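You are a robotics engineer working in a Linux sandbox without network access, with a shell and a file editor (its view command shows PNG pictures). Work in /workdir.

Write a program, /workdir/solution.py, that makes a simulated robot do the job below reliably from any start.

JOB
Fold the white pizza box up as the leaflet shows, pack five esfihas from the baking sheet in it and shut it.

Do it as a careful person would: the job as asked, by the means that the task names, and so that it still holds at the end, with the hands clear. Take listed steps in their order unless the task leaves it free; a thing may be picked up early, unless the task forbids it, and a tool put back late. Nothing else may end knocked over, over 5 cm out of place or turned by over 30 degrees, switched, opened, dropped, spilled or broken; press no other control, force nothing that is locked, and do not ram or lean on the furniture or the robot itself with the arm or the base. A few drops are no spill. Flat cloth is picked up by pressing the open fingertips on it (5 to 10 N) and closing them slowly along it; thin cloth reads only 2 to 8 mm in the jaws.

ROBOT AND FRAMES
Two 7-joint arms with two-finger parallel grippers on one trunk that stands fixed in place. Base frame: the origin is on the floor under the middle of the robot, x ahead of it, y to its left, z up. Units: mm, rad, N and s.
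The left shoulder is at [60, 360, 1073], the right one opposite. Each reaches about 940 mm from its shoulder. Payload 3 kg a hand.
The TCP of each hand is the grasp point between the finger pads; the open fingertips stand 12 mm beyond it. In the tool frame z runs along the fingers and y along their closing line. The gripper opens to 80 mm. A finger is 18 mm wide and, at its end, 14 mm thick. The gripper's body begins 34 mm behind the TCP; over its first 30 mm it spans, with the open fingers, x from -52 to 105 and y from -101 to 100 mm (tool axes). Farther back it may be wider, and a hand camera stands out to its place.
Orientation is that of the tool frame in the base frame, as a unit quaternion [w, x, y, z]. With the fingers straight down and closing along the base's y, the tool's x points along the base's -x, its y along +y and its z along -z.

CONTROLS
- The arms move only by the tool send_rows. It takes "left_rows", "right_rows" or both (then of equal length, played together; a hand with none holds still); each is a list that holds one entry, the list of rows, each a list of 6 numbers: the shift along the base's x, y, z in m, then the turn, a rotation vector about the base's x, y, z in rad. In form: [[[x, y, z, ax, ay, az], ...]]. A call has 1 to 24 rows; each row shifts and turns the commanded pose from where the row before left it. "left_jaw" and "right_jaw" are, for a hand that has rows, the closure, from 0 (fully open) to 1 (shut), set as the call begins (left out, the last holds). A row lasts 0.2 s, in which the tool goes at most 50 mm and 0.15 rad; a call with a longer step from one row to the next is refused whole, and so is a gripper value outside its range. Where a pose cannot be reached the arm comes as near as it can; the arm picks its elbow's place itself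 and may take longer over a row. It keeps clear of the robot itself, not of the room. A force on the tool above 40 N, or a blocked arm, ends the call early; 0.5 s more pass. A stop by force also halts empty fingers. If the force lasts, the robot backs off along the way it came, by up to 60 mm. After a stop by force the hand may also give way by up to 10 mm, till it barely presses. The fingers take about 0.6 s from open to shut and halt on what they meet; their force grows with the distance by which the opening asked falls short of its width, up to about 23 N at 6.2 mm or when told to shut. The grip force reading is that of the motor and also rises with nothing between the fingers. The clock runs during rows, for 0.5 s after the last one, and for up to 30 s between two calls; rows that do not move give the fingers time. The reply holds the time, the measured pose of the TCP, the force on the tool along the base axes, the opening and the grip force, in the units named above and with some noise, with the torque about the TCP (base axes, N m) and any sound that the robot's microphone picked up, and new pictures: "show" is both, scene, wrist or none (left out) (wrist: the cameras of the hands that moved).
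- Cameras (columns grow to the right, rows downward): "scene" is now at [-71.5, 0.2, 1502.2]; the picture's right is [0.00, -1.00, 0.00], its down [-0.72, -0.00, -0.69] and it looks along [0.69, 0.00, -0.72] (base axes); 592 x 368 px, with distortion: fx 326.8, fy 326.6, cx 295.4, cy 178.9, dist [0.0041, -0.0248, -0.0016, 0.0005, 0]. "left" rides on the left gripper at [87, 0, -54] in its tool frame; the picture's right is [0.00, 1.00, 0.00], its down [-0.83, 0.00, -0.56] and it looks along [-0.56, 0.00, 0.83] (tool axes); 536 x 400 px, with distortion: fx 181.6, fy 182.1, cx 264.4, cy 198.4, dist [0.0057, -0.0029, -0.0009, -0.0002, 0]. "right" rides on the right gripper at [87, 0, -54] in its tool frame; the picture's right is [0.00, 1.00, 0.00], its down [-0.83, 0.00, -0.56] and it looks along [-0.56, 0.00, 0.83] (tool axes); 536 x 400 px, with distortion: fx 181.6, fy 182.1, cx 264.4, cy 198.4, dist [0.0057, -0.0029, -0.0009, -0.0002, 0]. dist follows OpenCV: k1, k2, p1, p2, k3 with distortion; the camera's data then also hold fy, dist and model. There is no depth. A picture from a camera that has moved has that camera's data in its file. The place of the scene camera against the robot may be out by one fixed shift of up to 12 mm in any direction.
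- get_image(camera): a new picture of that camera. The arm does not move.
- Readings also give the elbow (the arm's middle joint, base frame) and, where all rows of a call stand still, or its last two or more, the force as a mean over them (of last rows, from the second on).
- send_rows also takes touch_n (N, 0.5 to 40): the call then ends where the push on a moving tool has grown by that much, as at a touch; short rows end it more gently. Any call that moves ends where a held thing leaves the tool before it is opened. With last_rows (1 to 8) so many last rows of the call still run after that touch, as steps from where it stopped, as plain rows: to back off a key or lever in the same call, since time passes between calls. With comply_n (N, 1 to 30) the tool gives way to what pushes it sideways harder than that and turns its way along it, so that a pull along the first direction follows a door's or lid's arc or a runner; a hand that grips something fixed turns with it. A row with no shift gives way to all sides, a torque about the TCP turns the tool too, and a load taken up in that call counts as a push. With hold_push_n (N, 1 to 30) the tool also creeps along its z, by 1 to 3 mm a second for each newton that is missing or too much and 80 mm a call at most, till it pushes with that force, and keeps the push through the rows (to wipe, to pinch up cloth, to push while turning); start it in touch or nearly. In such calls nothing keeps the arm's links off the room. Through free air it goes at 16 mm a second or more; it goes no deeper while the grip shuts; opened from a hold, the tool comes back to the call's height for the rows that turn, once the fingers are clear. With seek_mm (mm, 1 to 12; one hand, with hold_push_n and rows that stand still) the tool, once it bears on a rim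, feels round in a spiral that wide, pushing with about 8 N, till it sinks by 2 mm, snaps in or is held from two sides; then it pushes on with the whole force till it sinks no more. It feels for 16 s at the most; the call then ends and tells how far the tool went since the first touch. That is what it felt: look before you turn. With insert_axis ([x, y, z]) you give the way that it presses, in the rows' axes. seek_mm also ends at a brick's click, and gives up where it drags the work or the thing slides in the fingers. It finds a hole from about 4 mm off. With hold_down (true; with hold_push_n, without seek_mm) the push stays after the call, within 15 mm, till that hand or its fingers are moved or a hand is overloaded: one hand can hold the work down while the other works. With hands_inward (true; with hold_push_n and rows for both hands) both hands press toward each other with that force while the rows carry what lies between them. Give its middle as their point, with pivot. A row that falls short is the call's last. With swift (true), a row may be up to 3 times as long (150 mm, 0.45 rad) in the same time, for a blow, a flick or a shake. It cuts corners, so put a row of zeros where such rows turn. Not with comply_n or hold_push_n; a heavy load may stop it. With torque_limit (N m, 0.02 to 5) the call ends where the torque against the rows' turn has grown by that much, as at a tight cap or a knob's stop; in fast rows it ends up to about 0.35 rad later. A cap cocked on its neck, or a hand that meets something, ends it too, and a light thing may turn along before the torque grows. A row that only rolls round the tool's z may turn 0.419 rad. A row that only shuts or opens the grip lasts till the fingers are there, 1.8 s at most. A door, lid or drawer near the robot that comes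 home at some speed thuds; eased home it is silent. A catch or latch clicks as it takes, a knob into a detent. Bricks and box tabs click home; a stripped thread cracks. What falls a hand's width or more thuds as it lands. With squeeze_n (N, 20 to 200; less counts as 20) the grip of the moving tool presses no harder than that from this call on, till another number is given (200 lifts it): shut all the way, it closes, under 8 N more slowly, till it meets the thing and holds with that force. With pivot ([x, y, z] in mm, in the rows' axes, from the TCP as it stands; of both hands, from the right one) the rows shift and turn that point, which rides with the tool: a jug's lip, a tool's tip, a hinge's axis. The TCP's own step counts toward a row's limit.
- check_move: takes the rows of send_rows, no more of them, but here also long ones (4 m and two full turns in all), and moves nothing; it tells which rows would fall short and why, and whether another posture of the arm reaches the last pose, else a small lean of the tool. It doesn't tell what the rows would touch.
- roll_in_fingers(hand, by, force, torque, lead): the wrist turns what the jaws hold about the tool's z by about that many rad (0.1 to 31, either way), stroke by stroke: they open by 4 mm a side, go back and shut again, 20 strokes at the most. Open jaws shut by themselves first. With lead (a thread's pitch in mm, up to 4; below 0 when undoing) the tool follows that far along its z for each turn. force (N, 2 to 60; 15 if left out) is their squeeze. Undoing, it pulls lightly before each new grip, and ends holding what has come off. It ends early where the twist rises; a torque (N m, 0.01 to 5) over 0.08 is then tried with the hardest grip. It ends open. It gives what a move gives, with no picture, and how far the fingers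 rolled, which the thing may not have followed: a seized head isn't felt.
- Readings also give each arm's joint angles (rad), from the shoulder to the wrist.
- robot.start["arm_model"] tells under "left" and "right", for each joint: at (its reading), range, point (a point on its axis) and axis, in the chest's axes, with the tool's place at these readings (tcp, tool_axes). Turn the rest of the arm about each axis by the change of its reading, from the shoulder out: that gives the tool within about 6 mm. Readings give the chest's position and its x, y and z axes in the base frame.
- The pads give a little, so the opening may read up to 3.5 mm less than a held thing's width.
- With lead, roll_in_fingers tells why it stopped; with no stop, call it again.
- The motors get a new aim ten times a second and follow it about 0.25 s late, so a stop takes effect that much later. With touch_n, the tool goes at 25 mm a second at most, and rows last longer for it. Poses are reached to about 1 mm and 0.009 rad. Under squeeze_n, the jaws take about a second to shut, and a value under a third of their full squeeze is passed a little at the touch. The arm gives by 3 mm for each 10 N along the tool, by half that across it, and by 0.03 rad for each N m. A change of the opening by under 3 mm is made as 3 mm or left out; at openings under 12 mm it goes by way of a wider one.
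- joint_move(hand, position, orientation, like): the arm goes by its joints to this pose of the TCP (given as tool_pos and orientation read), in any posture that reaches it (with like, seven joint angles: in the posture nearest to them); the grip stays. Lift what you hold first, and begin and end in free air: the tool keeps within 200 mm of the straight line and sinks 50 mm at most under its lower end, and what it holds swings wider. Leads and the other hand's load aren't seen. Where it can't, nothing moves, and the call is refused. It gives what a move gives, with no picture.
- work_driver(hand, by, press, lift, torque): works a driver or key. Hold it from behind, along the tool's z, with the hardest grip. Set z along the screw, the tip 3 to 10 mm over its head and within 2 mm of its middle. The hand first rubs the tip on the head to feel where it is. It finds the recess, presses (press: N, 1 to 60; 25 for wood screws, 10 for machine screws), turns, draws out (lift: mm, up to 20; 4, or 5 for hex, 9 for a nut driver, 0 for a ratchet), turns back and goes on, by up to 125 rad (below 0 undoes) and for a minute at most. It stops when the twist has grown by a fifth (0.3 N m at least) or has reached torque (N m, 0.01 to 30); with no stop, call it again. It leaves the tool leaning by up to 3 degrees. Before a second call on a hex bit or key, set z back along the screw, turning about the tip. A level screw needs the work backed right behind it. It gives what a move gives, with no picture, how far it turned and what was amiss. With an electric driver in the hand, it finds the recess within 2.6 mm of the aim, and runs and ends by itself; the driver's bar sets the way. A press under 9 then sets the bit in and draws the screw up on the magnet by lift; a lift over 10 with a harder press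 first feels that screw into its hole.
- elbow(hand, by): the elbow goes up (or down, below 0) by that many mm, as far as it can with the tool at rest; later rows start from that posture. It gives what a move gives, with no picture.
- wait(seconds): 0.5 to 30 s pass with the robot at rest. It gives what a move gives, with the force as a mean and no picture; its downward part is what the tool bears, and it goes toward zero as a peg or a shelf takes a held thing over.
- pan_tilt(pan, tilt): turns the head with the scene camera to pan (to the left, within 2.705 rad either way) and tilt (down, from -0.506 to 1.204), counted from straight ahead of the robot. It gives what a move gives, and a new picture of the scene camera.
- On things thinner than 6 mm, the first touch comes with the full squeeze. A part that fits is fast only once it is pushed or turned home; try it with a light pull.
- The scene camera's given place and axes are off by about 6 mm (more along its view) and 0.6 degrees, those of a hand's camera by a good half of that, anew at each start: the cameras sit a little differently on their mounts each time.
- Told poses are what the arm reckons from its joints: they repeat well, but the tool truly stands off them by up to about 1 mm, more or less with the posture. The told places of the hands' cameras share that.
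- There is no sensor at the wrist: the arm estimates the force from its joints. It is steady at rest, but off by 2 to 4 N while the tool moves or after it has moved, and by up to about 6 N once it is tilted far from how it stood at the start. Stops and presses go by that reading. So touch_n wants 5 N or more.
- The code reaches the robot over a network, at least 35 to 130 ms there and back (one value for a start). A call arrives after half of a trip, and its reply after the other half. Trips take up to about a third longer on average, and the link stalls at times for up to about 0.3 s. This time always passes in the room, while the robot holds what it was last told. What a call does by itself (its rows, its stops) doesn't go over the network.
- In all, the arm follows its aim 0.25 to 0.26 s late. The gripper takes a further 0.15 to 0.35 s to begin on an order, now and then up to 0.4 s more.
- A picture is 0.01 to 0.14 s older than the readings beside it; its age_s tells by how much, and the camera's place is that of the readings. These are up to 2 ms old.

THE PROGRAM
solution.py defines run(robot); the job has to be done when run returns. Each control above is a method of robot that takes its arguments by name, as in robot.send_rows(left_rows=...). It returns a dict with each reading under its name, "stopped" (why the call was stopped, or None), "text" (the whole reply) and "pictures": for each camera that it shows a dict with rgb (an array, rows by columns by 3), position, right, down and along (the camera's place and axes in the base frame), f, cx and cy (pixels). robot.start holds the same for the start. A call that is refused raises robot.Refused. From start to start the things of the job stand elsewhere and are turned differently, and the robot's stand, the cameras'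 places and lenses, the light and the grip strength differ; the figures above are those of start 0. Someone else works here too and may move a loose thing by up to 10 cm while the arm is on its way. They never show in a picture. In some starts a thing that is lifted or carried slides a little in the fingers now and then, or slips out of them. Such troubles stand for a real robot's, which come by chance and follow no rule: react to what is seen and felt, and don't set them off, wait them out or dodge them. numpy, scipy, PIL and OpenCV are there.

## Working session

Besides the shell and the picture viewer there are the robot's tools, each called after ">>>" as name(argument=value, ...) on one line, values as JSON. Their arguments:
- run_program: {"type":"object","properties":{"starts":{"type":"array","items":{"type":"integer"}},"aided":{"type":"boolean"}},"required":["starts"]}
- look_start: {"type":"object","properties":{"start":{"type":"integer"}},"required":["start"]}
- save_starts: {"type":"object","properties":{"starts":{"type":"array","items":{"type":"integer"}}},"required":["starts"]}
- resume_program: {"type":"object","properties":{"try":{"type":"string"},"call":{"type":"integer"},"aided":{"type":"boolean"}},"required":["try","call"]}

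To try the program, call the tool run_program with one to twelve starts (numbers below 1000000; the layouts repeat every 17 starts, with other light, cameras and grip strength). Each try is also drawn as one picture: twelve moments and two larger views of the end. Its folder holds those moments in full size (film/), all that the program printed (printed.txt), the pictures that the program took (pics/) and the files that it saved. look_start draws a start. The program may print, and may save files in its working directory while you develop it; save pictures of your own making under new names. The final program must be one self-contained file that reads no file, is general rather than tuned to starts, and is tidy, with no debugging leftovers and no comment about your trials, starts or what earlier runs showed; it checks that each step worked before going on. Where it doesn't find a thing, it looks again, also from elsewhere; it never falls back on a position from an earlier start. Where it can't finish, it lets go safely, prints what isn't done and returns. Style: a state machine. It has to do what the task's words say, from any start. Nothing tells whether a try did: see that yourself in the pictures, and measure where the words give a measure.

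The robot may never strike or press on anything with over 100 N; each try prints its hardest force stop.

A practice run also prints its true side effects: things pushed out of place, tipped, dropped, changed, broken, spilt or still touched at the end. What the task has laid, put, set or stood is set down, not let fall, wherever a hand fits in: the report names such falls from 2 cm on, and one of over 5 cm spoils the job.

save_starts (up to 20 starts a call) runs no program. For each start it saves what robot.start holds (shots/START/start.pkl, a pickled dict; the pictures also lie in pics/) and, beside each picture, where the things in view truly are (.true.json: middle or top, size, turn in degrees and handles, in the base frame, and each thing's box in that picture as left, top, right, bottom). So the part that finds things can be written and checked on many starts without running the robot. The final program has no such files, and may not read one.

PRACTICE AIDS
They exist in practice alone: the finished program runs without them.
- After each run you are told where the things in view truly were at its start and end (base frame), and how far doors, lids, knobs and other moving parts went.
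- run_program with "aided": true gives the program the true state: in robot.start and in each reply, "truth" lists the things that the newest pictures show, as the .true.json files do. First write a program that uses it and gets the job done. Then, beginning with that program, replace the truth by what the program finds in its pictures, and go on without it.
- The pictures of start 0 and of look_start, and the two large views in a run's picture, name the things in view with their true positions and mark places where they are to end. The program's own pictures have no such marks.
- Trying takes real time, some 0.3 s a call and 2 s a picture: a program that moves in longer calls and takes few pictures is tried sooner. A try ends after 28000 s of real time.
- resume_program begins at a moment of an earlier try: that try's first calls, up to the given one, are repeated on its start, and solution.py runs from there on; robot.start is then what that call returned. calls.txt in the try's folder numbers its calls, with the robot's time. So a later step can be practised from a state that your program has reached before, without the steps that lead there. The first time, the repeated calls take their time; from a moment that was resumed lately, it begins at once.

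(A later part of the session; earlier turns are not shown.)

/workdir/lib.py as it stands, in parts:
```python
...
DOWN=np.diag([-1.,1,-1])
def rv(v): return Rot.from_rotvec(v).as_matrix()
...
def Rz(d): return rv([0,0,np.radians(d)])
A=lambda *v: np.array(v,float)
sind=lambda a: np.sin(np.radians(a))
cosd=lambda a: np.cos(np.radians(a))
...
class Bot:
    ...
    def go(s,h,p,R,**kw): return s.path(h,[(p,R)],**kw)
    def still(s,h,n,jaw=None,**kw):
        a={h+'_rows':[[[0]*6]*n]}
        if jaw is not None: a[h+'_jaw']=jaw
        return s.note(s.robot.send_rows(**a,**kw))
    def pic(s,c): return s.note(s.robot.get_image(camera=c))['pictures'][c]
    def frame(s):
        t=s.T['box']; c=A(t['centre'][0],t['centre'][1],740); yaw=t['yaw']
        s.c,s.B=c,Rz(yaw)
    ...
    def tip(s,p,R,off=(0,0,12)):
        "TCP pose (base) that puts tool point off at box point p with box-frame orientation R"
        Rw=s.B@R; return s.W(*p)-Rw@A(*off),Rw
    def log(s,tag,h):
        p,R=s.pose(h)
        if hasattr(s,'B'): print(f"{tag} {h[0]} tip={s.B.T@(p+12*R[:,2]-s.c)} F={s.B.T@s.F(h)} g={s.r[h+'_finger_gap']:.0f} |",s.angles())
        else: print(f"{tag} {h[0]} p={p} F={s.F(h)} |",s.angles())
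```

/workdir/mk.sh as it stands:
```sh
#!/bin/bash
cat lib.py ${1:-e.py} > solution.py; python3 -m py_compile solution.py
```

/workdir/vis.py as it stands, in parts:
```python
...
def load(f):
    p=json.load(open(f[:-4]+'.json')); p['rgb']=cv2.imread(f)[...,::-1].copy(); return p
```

>>> run_program(starts=[13], aided=true)

```text
start 13: the program ran to its end; ended at 54 s after 25 calls; force stops 1, the hardest at 49 N; side effects: none; picture: runs/021_start13/film.png
truly, at the start (base frame, mm): white pizza box middle [590.0, 247.0, 741.0], turned -6.0 degrees; esfiha middle [684.0, -195.0, 753.0], turned 75.0 degrees; white pizza box inside top [590.0, 249.0, 743.0], turned -6.0 degrees; esfiha middle [604.0, -242.0, 753.0], turned 5.0 degrees; esfiha middle [589.0, -78.0, 753.0], turned -75.0 degrees; esfiha middle [596.0, -160.0, 753.0], turned 145.0 degrees; esfiha middle [676.0, -110.0, 753.0], turned -145.0 degrees; white pizza box back wall middle [603.0, 369.0, 741.0], turned to -0.0 degrees (shut 90.0, open 0.0); white pizza box left side middle [473.0, 260.0, 741.0], turned to 0.0 degrees (shut 90.0, open 0.0); baking sheet middle [638.0, -156.0, 745.0], turned 5.0 degrees; white pizza box right side middle [706.0, 234.0, 741.0], turned to 0.0 degrees (shut 90.0, open 0.0); white pizza box left back ear middle [487.0, 381.0, 741.0], turned to 0.0 degrees (shut 90.0, open 0.0); white pizza box front wall middle [576.0, 126.0, 741.0], turned to -0.0 degrees (shut 90.0, open 0.0); white pizza box right back ear middle [719.0, 355.0, 741.0], turned to 0.0 degrees (shut 90.0, open 0.0); white pizza box wall top middle [573.0, 102.0, 741.0], turned to 0.0 degrees (shut 90.0, open 0.0); white pizza box left front ear middle [460.0, 137.0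, 741.0], turned to 0.0 degrees (shut 90.0, open 0.0)
truly, at the end (base frame, mm): white pizza box middle [590.0, 247.0, 741.0], turned -6.0 degrees; esfiha middle [684.0, -195.0, 753.0], turned 75.0 degrees; white pizza box inside top [590.0, 249.0, 743.0], turned -6.0 degrees; esfiha middle [604.0, -242.0, 753.0], turned 5.0 degrees; esfiha middle [589.0, -78.0, 753.0], turned -75.0 degrees; esfiha middle [596.0, -160.0, 753.0], turned 145.0 degrees; esfiha middle [676.0, -110.0, 753.0], turned -145.0 degrees; white pizza box wall top middle [573.0, 102.0, 741.0], turned to 0.0 degrees (shut 90.0, open 0.0); white pizza box front wall middle [576.0, 126.0, 741.0], turned to -0.0 degrees (shut 90.0, open 0.0); white pizza box inner wall middle [571.0, 79.0, 741.0], turned to 0.0 degrees (shut 90.0, open 0.0); white pizza box right back ear middle [719.0, 355.0, 741.0], turned to 0.0 degrees (shut 90.0, open 0.0); white pizza box back wall middle [603.0, 369.0, 741.0], turned to -0.0 degrees (shut 90.0, open 0.0); white pizza box right front ear middle [692.0, 111.0, 741.0], turned to 0.0 degrees (shut 90.0, open 0.0); white pizza box right lid wing middle [724.0, 476.0, 741.0], turned to 0.0 degrees (shut 90.0, open 0.0); white pizza box lid middle [616.0, 485.0, 741.0], turned to 0.0 degrees (shut 90.0, open 0.0); white pizza box left front ear middle [460.0, 137.0, 741.0], turned to 0.0 degrees (shut 90.0, open 0.0)
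truly, parts that move: white pizza box back wall turns from 90 (shut) to 0 (open) degrees: -0 at the start, -0 to -0 on the way, -0 at the end; white pizza box left side turns from 90 (shut) to 0 (open) degrees: 0 at the start, 0 to 0 on the way, 0 at the end; white pizza box right side turns from 90 (shut) to 0 (open) degrees: 0 at the start, 0 to 0 on the way, 0 at the end; white pizza box left back ear turns from 90 (shut) to 0 (open) degrees: 0 at the start, 0 to 0 on the way, 0 at the end; white pizza box front wall turns from 90 (shut) to 0 (open) degrees: -0 at the start, -0 to -0 on the way, -0 at the end; white pizza box right back ear turns from 90 (shut) to 0 (open) degrees: 0 at the start, 0 to 0 on the way, 0 at the end; white pizza box wall top turns from 90 (shut) to 0 (open) degrees: 0 at the start, 0 to 0 on the way, 0 at the end; white pizza box left front ear turns from 90 (shut) to 0 (open) degrees: 0 at the start, 0 to 0 on the way, 0 at the end
163.0, 741.0], 'now': 0.0, 'shut_open': [90.0, 0.0]}, {'name': 'white pizza box back wall', 'centre': [603.0, 369.0, 741.0], 'moves': 'turns', 'axis': [0.99, -0.11, 0.0], 'pivot': [601.0, 348.0, 741.0], 'now': -0.0, 'shut_open': [90.0, 0.0]}, {'name': 'white pizza box left lid wing', 'centre': [510.0, 500.0, 741.0], 'handles': [[501.0, 510.0, 741.0]], 'moves': 'turns', 'axis': [0.11, 0.99, 0.0], 'pivot': [525.0, 495.0, 741.0], 'now': 0.0, 'shut_open': [90.0, 0.0]}, {'name': 'white pizza box right front ear', 'centre': [692.0, 111.0, 741.0], 'handles': [[686.0, 92.0, 741.0]], 'moves': 'turns', 'axis': [-0.99, 0.11, 0.0], 'pivot': [696.0, 136.0, 741.0], 'now': 0.0, 'shut_open': [90.0, 0.0]}, {'name': 'white pizza box lid', 'centre': [616.0, 485.0, 741.0], 'moves': 'turns', 'axis': [0.99, -0.11, 0.0], 'pivot':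 [606.0, 389.0, 741.0], 'now': 0.0, 'shut_open': [90.0, 0.0]}], 'pictures': {}}
  SHORT left [ -0.5 105.   -0.2] 
vert cams out left tip [-60.5  15.   19.8] dy 85.0000239732698 [ 0.2  0.7 -0.2] left hand would fall short: row 13, 14, 15, 16, 17, 18, 19, 20, 21, 22, 23, 24 (row 13: the arm would meet the other arm; short by 7.0 mm and 0.0 rad; no clear 
    err [0.2 0.3 0.2]
  SHORT left [  0.5 124.9  -3.2] 
vert left cam in left tip [-59.6  34.3  16.8] dy 104.32181390774545 [ 0.8 27.3 -3.3] left hand would fall short: row 11, 12, 13, 14, 15, 16, 17, 18, 19, 20, 21, 22, 23, 24 (row 11: the arm would meet the other arm; short by 8.0 mm and 0.0 rad; n
    err [-0.9 -9.1  3.4]
  SHORT left [ 4.6 38.6 -1.3] 
lean 8/20 cams out left tip [-55.2 -51.7  18.9] dy 18.254900492264056 [ 1.9 38.  -0.6] left hand would fall short: row 23, 24 (row 23: the arm would meet the other arm; short by 9.0 mm and 0.0 rad; no clear posture reaches the last pose from here;
  SHORT left [ -5.4 -14.3   0.4] 
    err [0. 0. 0.]
  STOP left stopped in row 14 (left hand): the force on the tool passed its limit at 49 N (the readings are from after the stop) (ha
lean 8/20 cam in left tip [-57.1 -24.4  21. ] dy 45.591084836109786 [-0.6 -0.4 -0.1] left hand would fall short: row 22, 23, 24 (row 22: the arm would meet the other arm; short by 8.0 mm and 0.0 rad; no clear posture reaches the last pose from h
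  SHORT left [   1.2 -105.1   -0.4] 
    err [0. 0. 0.]
  SHORT right [ 10.1 -15.8   1.9] 
  SHORT left [ 5.5 16.8  0.2] 
far lean 8/20 cams out left tip [105.2 -73.5  20.4] dy -3.5248454660025175 [ 6.7 38.1 -0.9] every row is in reach
  SHORT left [ -5.4 -17.    0.5] 
    err [0. 0. 0.]
```

```bash
cd /workdir && ls && cat lib.py && cat e.py && cat vis.py && cat mont.py && ls runs | tail -5
```

```text
__pycache__
e.py
lib.py
mk.sh
mont.py
pics
runs
shots
solution.py
start0
tmp
vis.py
import numpy as np, pickle
from scipy.spatial.transform import Rotation as Rot
np.set_printoptions(precision=1,suppress=True,linewidth=200)
def q2R(q): return Rot.from_quat([q[1],q[2],q[3],q[0]]).as_matrix()
DOWN=np.diag([-1.,1,-1])
def rv(v): return Rot.from_rotvec(v).as_matrix()
def vr(R): return Rot.from_matrix(R).as_rotvec()
def Rx(d): return rv([np.radians(d),0,0])
def Ry(d): return rv([0,np.radians(d),0])
def Rz(d): return rv([0,0,np.radians(d)])
A=lambda *v: np.array(v,float)
sind=lambda a: np.sin(np.radians(a))
cosd=lambda a: np.cos(np.radians(a))
SHORTN={'left side':'LS','right side':'RS','left front ear':'LFE','right front ear':'RFE','left back ear':'LBE','right back ear':'RBE','front wall':'FW','wall top':'WT','inner wall':'IW','back wall':'BW','lid':'LID','left lid wing':'LW','right lid wing':'RW'}
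class Bot:
    def __init__(s,robot):
        s.robot=robot; s.r={}; s.T={}; s.fresh=set(); s.note(robot.start)
        if 'left_tool_pos' not in s.r: s.note(robot.wait(seconds=0.5))
        s.cmd={h:s.pose(h) for h in('left','right')}
    def note(s,r):
        s.r={**s.r,**r}
        tr=r.get('truth')
        if tr:
            s.fresh=set()
            for t in tr:
                k=t['name'].replace('white pizza box','').strip() or 'box'
                s.T[k]=t; s.fresh.add(k)
        return r
    def pose(s,h): return np.array(s.r[h+'_tool_pos']),q2R(s.r[h+'_orientation'])
    def F(s,h): return np.array(s.r[h+'_ft_force'])
    def sync(s,h): s.cmd[h]=s.pose(h)
    def angles(s): return ' '.join(f"{SHORTN.get(k,k)}={t['now']:.1f}" for k,t in s.T.items() if 'now' in t and k in s.fresh and abs(t['now'])>0.5)+(" box %d %d %d y%d t%d"%(*s.T['box']['centre'],s.T['box']['yaw'],s.T['box']['tilt']) if 'box' in s.fresh else '')
    def rows(s,h,way,step,turn):
        p0,R0=s.cmd[h]; out=[]
        for p,R in way:
            d=np.array(p)-p0; w=vr(R@R0.T)
            n=int(max(1,np.ceil(max(np.linalg.norm(d)/step,np.linalg.norm(w)/turn))))
            out+=[list(d/n/1000)+list(w/n)]*n; p0,R0=np.array(p),R
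        return out
    def path(s,h,way,jaw=None,step=45,turn=0.14,**kw):
        rows=s.rows(h,way,step,turn)
        for i in range(0,len(rows),24):
            a={h+'_rows':[rows[i:i+24]]}
            if jaw is not None: a[h+'_jaw']=jaw
            s.note(s.robot.send_rows(**a,**kw))
            if s.r['stopped']:
                if 'touch_n' not in kw: print('  STOP',h,s.r['stopped'][:120])
                s.sync(h); return s.r
        s.cmd[h]=(np.array(way[-1][0]),way[-1][1])
        e=s.pose(h)[0]-way[-1][0]
        if np.linalg.norm(e)>15 and 'hold_push_n' not in kw:
            print('  SHORT',h,e,s.r['text'].split('time_s')[0][:200]); s.sync(h)
        return s.r
    def go(s,h,p,R,**kw): return s.path(h,[(p,R)],**kw)
    def still(s,h,n,jaw=None,**kw):
        a={h+'_rows':[[[0]*6]*n]}
        if jaw is not None: a[h+'_jaw']=jaw
        return s.note(s.robot.send_rows(**a,**kw))
    def pic(s,c): return s.note(s.robot.get_image(camera=c))['pictures'][c]
    def frame(s):
        t=s.T['box']; c=A(t['centre'][0],t['centre'][1],740); yaw=t['yaw']
        s.c,s.B=c,Rz(yaw)
    def W(s,*p): return s.c+s.B@A(*p)
    def tip(s,p,R,off=(0,0,12)):
        "TCP pose (base) that puts tool point off at box point p with box-frame orientation R"
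        Rw=s.B@R; return s.W(*p)-Rw@A(*off),Rw
    def log(s,tag,h):
        p,R=s.pose(h)
        if hasattr(s,'B'): print(f"{tag} {h[0]} tip={s.B.T@(p+12*R[:,2]-s.c)} F={s.B.T@s.F(h)} g={s.r[h+'_finger_gap']:.0f} |",s.angles())
        else: print(f"{tag} {h[0]} p={p} F={s.F(h)} |",s.angles())
import re
def run(robot):
    b=Bot(robot); b.c=A(570,200,800); b.B=np.eye(3)
    first=True
    def probe(name,Rr,pr,Rl,x):
        nonlocal first
        b.go('left',*b.tip((x,200,20),Rl),jaw=0)
        b.go('right',*b.tip(pr,Rr),jaw=0)
        rows=[[0,-0.1,0,0,0,0]]+[[0,-0.008,0,0,0,0]]*23
        r=robot.check_move(left_rows=[rows])
        if first: print({k:v for k,v in r.items()}); first=False
        b.go('left',*b.tip((x,-90,20),Rl),step=20); p,R=b.pose('left'); t=p+12*R[:,2]-b.c
        print(name,'left tip',t,'dy',t[1]-pr[1], b.F('left'), r['text'][:160])
        b.sync('left'); b.go('left',*b.tip((x,200,20),Rl))
        e=b.pose('left')[0]-b.cmd['left'][0]; print('    err',e); b.sync('left')
    probe('vert cams out',Rz(90)@DOWN,(0,-70,0),Rz(-90)@DOWN,-60)
    probe('vert left cam in',Rz(90)@DOWN,(0,-70,0),Rz(90)@DOWN,-60)
    probe('lean 8/20 cams out',Rx(8)@Rz(90)@DOWN,(0,-70,0),Rx(-20)@Rz(-90)@DOWN,-60)
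    probe('lean 8/20 cam in',Rx(8)@Rz(90)@DOWN,(0,-70,0),Rx(-20)@Rz(90)@DOWN,-60)
    probe('far lean 8/20 cams out',Rx(8)@Rz(90)@DOWN,(0,-70,0),Rx(-20)@Rz(-90)@DOWN,100)
import cv2,numpy as np,json,pickle
def project(p,P):
    P=np.asarray(P,float); d=P-np.asarray(p['position'])
    z=d@np.asarray(p['along']); z=np.where(z<1,1e-3,z); x=d@np.asarray(p['right'])/z; y=d@np.asarray(p['down'])/z
    k1,k2,p1,p2,k3=p['dist']; r2=np.minimum(x*x+y*y,4); s=1+k1*r2+k2*r2*r2+k3*r2**3
    xd=x*s+2*p1*x*y+p2*(r2+2*x*x); yd=y*s+p1*(r2+2*y*y)+2*p2*x*y
    return np.stack([p['f']*xd+p['cx'],p['fy']*yd+p['cy']],-1)
def rect(p,org,ex,ey,w,h,res):
    u,v=np.meshgrid(np.arange(int(w/res))*res,np.arange(int(h/res))*res)
    P=np.asarray(org,float)+u[...,None]*np.asarray(ex,float)+v[...,None]*np.asarray(ey,float)
    m=project(p,P).astype(np.float32)
    return cv2.remap(p['rgb'],m[...,0],m[...,1],cv2.INTER_CUBIC)
def load(f):
    p=json.load(open(f[:-4]+'.json')); p['rgb']=cv2.imread(f)[...,::-1].copy(); return p
import sys,cv2,numpy as np
# usage: mont.py out cols scale files...
out,cols,sc=sys.argv[1],int(sys.argv[2]),float(sys.argv[3])
ims=[]
for f in sys.argv[4:]:
    im=cv2.imread(f)
    im=cv2.resize(im,None,fx=sc,fy=sc,interpolation=cv2.INTER_CUBIC if sc>1 else cv2.INTER_AREA)
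    cv2.putText(im,f.split('/')[-1][:-4],(4,14),cv2.FONT_HERSHEY_SIMPLEX,0.5,(0,255,255),1)
    ims.append(im)
H=max(i.shape[0] for i in ims);W=max(i.shape[1] for i in ims)
ims=[cv2.copyMakeBorder(i,0,H-i.shape[0],0,W-i.shape[1],cv2.BORDER_CONSTANT) for i in ims]
while len(ims)%cols: ims.append(np.zeros_like(ims[0]))
cv2.imwrite(out,np.vstack([np.hstack(ims[i:i+cols]) for i in range(0,len(ims),cols)]))
017_start13
018_start13
019_start13
020_start13
021_start13
```

View /workdir/start0/pics/000_scene.png

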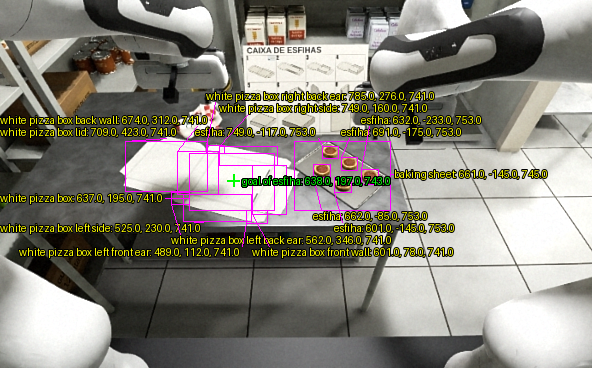

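```bash
cd /workdir && cat > tmp/lay.py <<'E'
import json,glob,numpy as np
for n in range(17):
    T={}
    for f in sorted(glob.glob(f'shots/{n}/pics/*.true.json')):
        d=json.load(open(f)); d=d if isinstance(d,list) else d.get('things',d)
        for t in d: T[(t['name'],tuple(t.get('centre',t.get('top',[0]))))]=t
    if n==0: print([ (k[0]) for k in T]); print([t for k,t in T.items() if 'sheet' in k[0] or k[0]=='white pizza box' or 'goal' in k[0]])
    b=[t for k,t in T.items() if k[0]=='white pizza box'][0]; s=[t for k,t in T.items() if 'sheet' in k[0]]
    e=[k[1][:2] for k in T if k[0]=='esfiha']
    s=s[0]; a=np.radians(s['yaw']); R=np.array([[np.cos(a),-np.sin(a)],[np.sin(a),np.cos(a)]])
    C=np.array([R@(np.array([i,j])*np.array(s['size'][:2])/2)+s['centre'][:2] for i in(-1,1) for j in(-1,1)])
    k=C[:,1].argmax()
    print(n,'box',b['centre'][:2],b['yaw'],'sheet',s['centre'][:2],s['yaw'],'top corner',C[k].round(),len(e),'esf x',min(p[0] for p in e),max(p[0] for p in e),'y',min(p[1] for p in e),max(p[1] for p in e))
E
python3 tmp/lay.py
```

```text
['white pizza box', 'esfiha', 'white pizza box inside', 'esfiha', 'esfiha', 'esfiha', 'esfiha', 'white pizza box left side', 'white pizza box back wall', 'white pizza box left back ear', 'baking sheet', 'white pizza box right side', 'white pizza box front wall', 'white pizza box right back ear', 'white pizza box left front ear', 'white pizza box lid']
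[{'name': 'white pizza box', 'centre': [637.0, 195.0, 741.0], 'size': [193.0, 203.0, 3.0], 'yaw': -17.0, 'tilt': 0, 'foot_top_z': [740.0, 743.0], 'box': [189, 153, 274, 210]}, {'name': 'baking sheet', 'centre': [661.0, -145.0, 745.0], 'size': [180.0, 260.0, 10.0], 'yaw': 135.0, 'tilt': 0, 'foot_top_z': [740.0, 750.0], 'box': [294, 141, 390, 210]}]
0 box [637.0, 195.0] -17.0 sheet [661.0, -145.0] 135.0 top corner [689.  11.] 5 esf x 601.0 749.0 y -233.0 -85.0
1 box [642.0, 258.0] -32.0 sheet [584.0, -151.0] -135.0 top corner [556.   5.] 5 esf x 524.0 672.0 y -211.0 -63.0
2 box [666.0, 277.0] -21.0 sheet [661.0, -194.0] 128.0 top corner [708. -43.] 5 esf x 601.0 751.0 y -278.0 -135.0
3 box [639.0, 300.0] -15.0 sheet [605.0, -23.0] 107.0 top corner [703. 101.] 5 esf x 539.0 696.0 y -87.0 30.0
4 box [574.0, 327.0] -32.0 sheet [598.0, -107.0] -82.0 top corner [714.   0.] 5 esf x 511.0 674.0 y -154.0 -55.0
5 box [672.0, 242.0] -11.0 sheet [638.0, -118.0] 139.0 top corner [655.  39.] 5 esf x 578.0 723.0 y -208.0 -58.0
6 box [612.0, 224.0] -18.0 sheet [618.0, -240.0] -77.0 top corner [ 724. -123.] 5 esf x 529.0 689.0 y -291.0 -181.0Traceback (most recent call last):
  File "/workdir/tmp/lay.py", line 10, in <module>
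    s=s[0]; a=np.radians(s['yaw']); R=np.array([[np.cos(a),-np.sin(a)],[np.sin(a),np.cos(a)]])
      ~^^^
IndexError: list index out of range
```

```bash
cd /workdir && sed -i 's/    s=s\[0\]; a=/    if not s: print(n,"box",b["centre"][:2],b["yaw"],"no sheet",e); continue\n    s=s[0]; a=/' tmp/lay.py && python3 tmp/lay.py | tail -10
```

```text
7 box [628.0, 279.0] 29.0 no sheet [(751.0, -60.0), (742.0, -145.0), (663.0, -93.0), (654.0, -175.0), (672.0, -12.0)]
8 box [708.0, 203.0] -5.0 sheet [604.0, -148.0] -156.0 top corner [633.   7.] 5 esf x 548.0 676.0 y -206.0 -56.0
9 box [606.0, 286.0] -12.0 sheet [619.0, -143.0] -104.0 top corner [515. -24.] 5 esf x 550.0 709.0 y -195.0 -82.0
10 box [656.0, 206.0] -1.0 sheet [674.0, -158.0] -166.0 top corner [730. -10.] 5 esf x 623.0 735.0 y -227.0 -69.0
11 box [641.0, 198.0] -13.0 sheet [638.0, -160.0] 104.0 top corner [742. -41.] 5 esf x 569.0 728.0 y -221.0 -109.0
12 box [641.0, 264.0] 2.0 sheet [645.0, -153.0] -104.0 top corner [541. -34.] 5 esf x 576.0 735.0 y -204.0 -92.0
13 box [590.0, 247.0] -6.0 sheet [638.0, -156.0] 5.0 top corner [716. -19.] 5 esf x 589.0 684.0 y -242.0 -78.0
14 box [628.0, 175.0] -18.0 sheet [648.0, -214.0] 108.0 top corner [744. -88.] 5 esf x 583.0 739.0 y -280.0 -161.0
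15 box [657.0, 292.0] 8.0 no sheet [(478.0, -97.0), (549.0, -38.0), (627.0, -74.0), (552.0, -132.0), (626.0, -167.0)]
16 box [643.0, 248.0] -27.0 sheet [613.0, -169.0] 147.0 top corner [608. -11.] 5 esf x 554.0 693.0 y -260.0 -110.0
```

```bash
cd /workdir
cat > e.py <<'E'
def run(robot):
    b=Bot(robot); b.frame(); h='left'
    # near wing: hinge x=-91.8, inward +x
    O=A(-91.8,250,0); U=A(1,0,0); Z=A(0,0,1); w=32.2
    R0=Rz(-90)@DOWN; V=np.cross(Z,U)   # rotation about V by +phi leans the top inward
    def hand(ui,zi,phi,g,corner):
        R=rv(V*np.radians(phi))@R0
        n=rv(V*np.radians(phi))@U
        return b.tip(O+U*ui+Z*zi-n*(g/2+corner),R)
    a=42
    b.go(h,*hand(a,40,-1,80,0),jaw=0)
    b.go(h,*hand(a,8,-1,80,0)); b.log('above',h)
    b.go(h,*hand(a,-7,-1,80,0),step=5); b.log('press',h); print(b.r[h+'_torque'])
    g=80
    for g in (74,70):
        b.still(h,3,jaw=1-g/80); b.log(f'close {g}',h); print(b.r[h+'_finger_gap'],b.r[h+'_gripper_force'])
    a=g+2-w; pre=2
    for th in (10,20,30,40,50,60,70):
        eu,ez=-w*cosd(th),w*sind(th)
        # pivot on the outer corner of the inner finger
        du=a+12-eu; D=np.hypot(du,ez); phi=np.degrees(np.arctan2(ez,du))-1
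        gn=D-12-pre-1.5
        if g-gn>=3: g=gn
        b.go(h,*hand(a+12,-7,phi,g,12),jaw=1-g/80,step=5,turn=0.04); b.log(f'th {th} phi {phi:.0f} g {g:.1f}',h); print('    ',b.r[h+'_finger_gap'],b.r[h+'_gripper_force'])
        if th in(10,40,70): b.pic('left')
    p,R=b.cmd[h]
    b.still(h,4,jaw=0)
    b.go(h,p+A(0,0,60),R); b.pic('left'); b.log('end',h)
E
./mk.sh
```

```text
(no output)
```

>>> run_program(starts=[13], aided=true)

```text
start 13: the program ran to its end; ended at 20 s after 18 calls; force stops 0; side effects: none; picture: runs/022_start13/film.png
truly, at the start (base frame, mm): white pizza box middle [590.0, 247.0, 741.0], turned -6.0 degrees; esfiha middle [684.0, -195.0, 753.0], turned 75.0 degrees; white pizza box inside top [590.0, 249.0, 743.0], turned -6.0 degrees; esfiha middle [604.0, -242.0, 753.0], turned 5.0 degrees; esfiha middle [589.0, -78.0, 753.0], turned -75.0 degrees; esfiha middle [596.0, -160.0, 753.0], turned 145.0 degrees; esfiha middle [676.0, -110.0, 753.0], turned -145.0 degrees; white pizza box back wall middle [603.0, 369.0, 741.0], turned to -0.0 degrees (shut 90.0, open 0.0); white pizza box left side middle [473.0, 260.0, 741.0], turned to 0.0 degrees (shut 90.0, open 0.0); baking sheet middle [638.0, -156.0, 745.0], turned 5.0 degrees; white pizza box right side middle [706.0, 234.0, 741.0], turned to 0.0 degrees (shut 90.0, open 0.0); white pizza box left back ear middle [487.0, 381.0, 741.0], turned to 0.0 degrees (shut 90.0, open 0.0); white pizza box front wall middle [576.0, 126.0, 741.0], turned to -0.0 degrees (shut 90.0, open 0.0); white pizza box right back ear middle [719.0, 355.0, 741.0], turned to 0.0 degrees (shut 90.0, open 0.0); white pizza box wall top middle [573.0, 102.0, 741.0], turned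 to 0.0 degrees (shut 90.0, open 0.0); white pizza box left front ear middle [460.0, 137.0, 741.0], turned to 0.0 degrees (shut 90.0, open 0.0)
truly, at the end (base frame, mm): white pizza box middle [597.0, 248.0, 742.0], turned -7.0 degrees; esfiha middle [684.0, -195.0, 753.0], turned 75.0 degrees; white pizza box inside top [597.0, 250.0, 743.0], turned -7.0 degrees; esfiha middle [604.0, -242.0, 753.0], turned 5.0 degrees; esfiha middle [589.0, -78.0, 753.0], turned -75.0 degrees; esfiha middle [596.0, -160.0, 753.0], turned 145.0 degrees; esfiha middle [676.0, -110.0, 753.0], turned -145.0 degrees; white pizza box left lid wing middle [521.0, 502.0, 742.0], turned to 0.4 degrees (shut 90.0, open 0.0); white pizza box lid middle [627.0, 485.0, 741.0], turned to 0.1 degrees (shut 90.0, open 0.0); white pizza box left back ear middle [496.0, 383.0, 742.0], turned to 0.0 degrees (shut 90.0, open 0.0); white pizza box lid flap middle [641.0, 597.0, 742.0], turned to 0.3 degrees (shut 90.0, open 0.0); white pizza box back wall middle [612.0, 369.0, 742.0], turned to -0.1 degrees (shut 90.0, open 0.0); white pizza box right lid wing middle [734.0, 474.0, 742.0], turned to 0.0 degrees (shut 90.0, open 0.0); white pizza box right back ear middle [728.0, 354.0, 742.0], turned to 0.0 degrees (shut 90.0, open 0.0); white pizza box left side middle [481.0, 263.0, 742.0], turned to 0.0 degrees (shut 90.0, open 0.0); white pizza box right side middle [713.0, 233.0, 742.0], turned to 0.0 degrees (shut 90.0, open 0.0)
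truly, parts that move: white pizza box back wall turns from 90 (shut) to 0 (open) degrees: -0 at the start, -0.1 to -0 on the way, -0.1 at the end; white pizza box left side turns from 90 (shut) to 0 (open) degrees: 0 at the start, 0 to 0 on the way, 0 at the end; white pizza box right side turns from 90 (shut) to 0 (open) degrees: 0 at the start, 0 to 0 on the way, 0 at the end; white pizza box left back ear turns from 90 (shut) to 0 (open) degrees: 0 at the start, 0 to 0 on the way, 0 at the end; white pizza box front wall turns from 90 (shut) to 0 (open) degrees: -0 at the start, -0 to -0 on the way, -0 at the end; white pizza box right back ear turns from 90 (shut) to 0 (open) degrees: 0 at the start, 0 to 0 on the way, 0 at the end; white pizza box wall top turns from 90 (shut) to 0 (open) degrees: 0 at the start, 0 to 0 on the way, 0 at the end; white pizza box left front ear turns from 90 (shut) to 0 (open) degrees: 0 at the start, 0 to 0 on the way, 0 at the end
above l tip=[-90.1 249.    7.6] F=[-0.3 -0.   0.6] g=80 |  box 590 247 741 y-6 t0
press l tip=[-88.4 249.3   1.6] F=[-6.2 -2.3 21.7] g=80 |  box 590 247 742 y-7 t0
[0.13, -0.11, 0.02]
close 74 l tip=[-87.3 249.5   1.5] F=[-2.3 -2.  21.7] g=74 |  box 590 248 742 y-6 t0
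73.7 0.1
close 70 l tip=[-87.6 249.6   1.6] F=[-0.8 -1.4 20. ] g=72 |  box 589 248 742 y-6 t0
72.5 7.9
th 10 phi 3 g 70.0 l tip=[-85.8 250.2   3.3] F=[-7.  -2.1 18.8] g=72 | LW=5.8 box 591 248 742 y-7 t0
     72.2 6.6
th 20 phi 7 g 70.0 l tip=[-84.3 250.    6. ] F=[-2.8 -1.1 15.8] g=69 |  box 591 248 742 y-6 t0
     69.0 0.0
th 30 phi 10 g 65.8 l tip=[-82.3 250.2   8.2] F=[-4.7 -0.8 16.2] g=65 |  box 590 248 742 y-6 t0
     65.1 0.1
th 40 phi 14 g 65.8 l tip=[-81.5 249.9  11.4] F=[-5.5 -1.5 17.8] g=65 |  box 590 248 742 y-6 t0
     64.7 0.1
th 50 phi 18 g 61.1 l tip=[-78.9 249.9  13.4] F=[-4.7 -0.4 17.7] g=59 |  box 590 248 742 y-6 t0
     58.9 0.0
th 60 phi 21 g 57.9 l tip=[-77.6 249.8  15.5] F=[-7.7 -0.5 21.4] g=58 |  box 590 248 742 y-6 t0
     58.1 0.0
th 70 phi 25 g 54.2 l tip=[-73.8 250.   17. ] F=[-5.8 -0.1 19.6] g=52 |  box 590 248 742 y-6 t0
     51.9 0.1
end l tip=[-76.5 249.4  69. ] F=[-1.1 -0.7 -0.5] g=80 |  box 597 248 742 y-7 t0
```

```bash
cd /workdir && cat > e.py <<'E'
def run(robot):
    b=Bot(robot); b.frame(); h='left'
    O=A(-91.8,250,0); U=A(1,0,0); Z=A(0,0,1); w=32.2
    R0=Rz(-90)@DOWN; V=np.cross(Z,U)   # rotation about V by +phi leans the top inward
    def hand(ui,zi,phi,g,corner):
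        R=rv(V*np.radians(phi))@R0
        n=rv(V*np.radians(phi))@U
        return b.tip(O+U*ui+Z*zi-n*(g/2+corner),R)
    def log(t): b.log(t+' G=%.1f/%.1f'%(b.r[h+'_finger_gap'],b.r[h+'_gripper_force']),h)
    a=42; dz=-10
    b.go(h,*hand(a,40,-2,80,0),jaw=0)
    b.go(h,*hand(a,8,-2,80,0)); b.pic('left')
    b.go(h,*hand(a,dz,-2,80,0),step=5); log('press')
    for g in (72,66):
        b.still(h,3,jaw=1-g/80); log(f'close {g}')
    g0=b.r[h+'_finger_gap']; a=g0+1-w; pre=g0+1-g
    for th in (5,10,20,30,40,50,60,70):
        eu,ez=-w*cosd(th),w*sind(th)
        du=a+12-eu; D=np.hypot(du,ez); phi=np.degrees(np.arctan2(ez,du))-2
        gn=D-12
        if g-(gn-pre)>=3: g=gn-pre
        b.go(h,*hand(a+12,dz,phi,gn,12),jaw=1-g/80,step=5,turn=0.04); log(f'th {th} phi {phi:.0f} g {g:.1f}')
        if th in(40,70): b.pic('left')
    p,R=b.cmd[h]
    b.go(h,p+A(0,0,12),R);log('up')
    b.still(h,4,jaw=0)
    b.go(h,p+A(0,0,60),R); b.pic('left'); log('end')
E
./mk.sh
```

```text
(no output)
```

>>> run_program(starts=[13], aided=true)

```text
start 13: the program ran to its end; ended at 20 s after 20 calls; force stops 1, the hardest at 41 N; side effects: none; picture: runs/023_start13/film.png
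truly, at the start (base frame, mm): white pizza box middle [590.0, 247.0, 741.0], turned -6.0 degrees; esfiha middle [684.0, -195.0, 753.0], turned 75.0 degrees; white pizza box inside top [590.0, 249.0, 743.0], turned -6.0 degrees; esfiha middle [604.0, -242.0, 753.0], turned 5.0 degrees; esfiha middle [589.0, -78.0, 753.0], turned -75.0 degrees; esfiha middle [596.0, -160.0, 753.0], turned 145.0 degrees; esfiha middle [676.0, -110.0, 753.0], turned -145.0 degrees; white pizza box back wall middle [603.0, 369.0, 741.0], turned to -0.0 degrees (shut 90.0, open 0.0); white pizza box left side middle [473.0, 260.0, 741.0], turned to 0.0 degrees (shut 90.0, open 0.0); baking sheet middle [638.0, -156.0, 745.0], turned 5.0 degrees; white pizza box right side middle [706.0, 234.0, 741.0], turned to 0.0 degrees (shut 90.0, open 0.0); white pizza box left back ear middle [487.0, 381.0, 741.0], turned to 0.0 degrees (shut 90.0, open 0.0); white pizza box front wall middle [576.0, 126.0, 741.0], turned to -0.0 degrees (shut 90.0, open 0.0); white pizza box right back ear middle [719.0, 355.0, 741.0], turned to 0.0 degrees (shut 90.0, open 0.0); white pizza box wall top middle [573.0, 102.0, 741.0], turned to 0.0 degrees (shut 90.0, open 0.0); white pizza box left front ear middle [460.0, 137.0, 741.0], turned to 0.0 degrees (shut 90.0, open 0.0)
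truly, at the end (base frame, mm): white pizza box middle [591.0, 247.0, 742.0], turned -7.0 degrees; esfiha middle [684.0, -195.0, 753.0], turned 75.0 degrees; white pizza box inside top [591.0, 248.0, 743.0], turned -7.0 degrees; esfiha middle [604.0, -242.0, 753.0], turned 5.0 degrees; esfiha middle [589.0, -78.0, 753.0], turned -75.0 degrees; esfiha middle [596.0, -160.0, 753.0], turned 145.0 degrees; esfiha middle [676.0, -110.0, 753.0], turned -145.0 degrees; white pizza box left lid wing middle [511.0, 499.0, 742.0], turned to 1.4 degrees (shut 90.0, open 0.0); white pizza box lid middle [618.0, 484.0, 741.0], turned to 0.0 degrees (shut 90.0, open 0.0); white pizza box lid flap middle [631.0, 596.0, 742.0], turned to 0.1 degrees (shut 90.0, open 0.0); white pizza box left back ear middle [488.0, 381.0, 742.0], turned to 0.0 degrees (shut 90.0, open 0.0); white pizza box back wall middle [605.0, 368.0, 742.0], turned to -0.0 degrees (shut 90.0, open 0.0); white pizza box right lid wing middle [725.0, 475.0, 742.0], turned to 0.1 degrees (shut 90.0, open 0.0); white pizza box right back ear middle [721.0, 354.0, 742.0], turned to -0.0 degrees (shut 90.0, open 0.0); white pizza box left side middle [474.0, 260.0, 742.0], turned to 0.0 degrees (shut 90.0, open 0.0); white pizza box right side middle [707.0, 233.0, 742.0], turned to 0.0 degrees (shut 90.0, open 0.0)
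truly, parts that move: white pizza box back wall turns from 90 (shut) to 0 (open) degrees: -0 at the start, -0.1 to -0 on the way, -0 at the end; white pizza box left side turns from 90 (shut) to 0 (open) degrees: 0 at the start, 0 to 0 on the way, 0 at the end; white pizza box right side turns from 90 (shut) to 0 (open) degrees: 0 at the start, 0 to 0 on the way, 0 at the end; white pizza box left back ear turns from 90 (shut) to 0 (open) degrees: 0 at the start, 0 to 0 on the way, 0 at the end; white pizza box front wall turns from 90 (shut) to 0 (open) degrees: -0 at the start, -0 to -0 on the way, -0 at the end; white pizza box right back ear turns from 90 (shut) to 0 (open) degrees: 0 at the start, 0 to 0 on the way, -0 at the end; white pizza box wall top turns from 90 (shut) to 0 (open) degrees: 0 at the start, 0 to 0 on the way, 0 at the end; white pizza box left front ear turns from 90 (shut) to 0 (open) degrees: 0 at the start, 0 to 0 on the way, 0 at the end
press G=80.0/0.1 l tip=[-89.2 249.    1.6] F=[-7.3 -4.3 32.8] g=80 |  box 590 247 742 y-6 t0
close 72 G=77.6/0.0 l tip=[-89.1 250.6   2. ] F=[-1.3 -0.9  9.6] g=78 |  box 589 247 742 y-6 t0
close 66 G=67.5/2.7 l tip=[-88.6 250.2   1.9] F=[-0.9 -0.1  4.5] g=68 |  box 590 247 742 y-7 t0
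th 5 phi -0 g 66.0 G=66.3/0.0 l tip=[-88.8 249.6   3.5] F=[-0.3 -0.7  3.2] g=66 | LW=1.4 box 590 246 742 y-7 t0
th 10 phi 2 g 66.0 G=66.3/0.0 l tip=[-88.7 249.5   4.9] F=[-0.4 -0.9  2.9] g=66 | LW=1.4 box 590 246 742 y-7 t0
th 20 phi 6 g 66.0 G=66.3/0.0 l tip=[-88.7 249.5   8. ] F=[0.4 0.1 3. ] g=66 | LW=1.4 box 590 246 741 y-7 t0
th 30 phi 10 g 66.0 G=66.3/0.0 l tip=[-87.3 250.   11.2] F=[-0.9  0.1  3. ] g=66 | LW=1.4 box 591 247 742 y-7 t0
th 40 phi 14 g 61.3 G=60.8/0.1 l tip=[-85.5 249.4  13.8] F=[-0.9 -0.4  2. ] g=61 | LW=1.4 box 590 247 742 y-7 t0
th 50 phi 18 g 61.3 G=60.8/0.1 l tip=[-83.9 249.6  16.4] F=[-2.1 -0.8  3.8] g=61 | LW=1.4 box 591 247 742 y-7 t0
th 60 phi 21 g 55.7 G=55.4/0.1 l tip=[-81.6 249.9  18.7] F=[-1.3 -1.3  1.8] g=55 | LW=1.4 box 590 247 742 y-6 t0
th 70 phi 25 g 52.1 G=52.3/0.1 l tip=[-78.5 249.9  20.3] F=[-1.9  0.2  2.6] g=52 | LW=1.4 box 591 247 742 y-7 t0
up G=52.6/0.1 l tip=[-78.9 249.9  31.3] F=[-0.2 -0.9  0. ] g=53 | LW=1.4 box 591 247 742 y-7 t0
end G=79.6/0.0 l tip=[-78.8 249.2  78.4] F=[-0.4 -1.2  0.1] g=80 | LW=1.4 box 591 247 742 y-7 t0
```

```bash
cd /workdir && sed -i 's/a=42; dz=-10/a=42; dz=-6.5/' e.py && ./mk.sh
```

```text
(no output)
```

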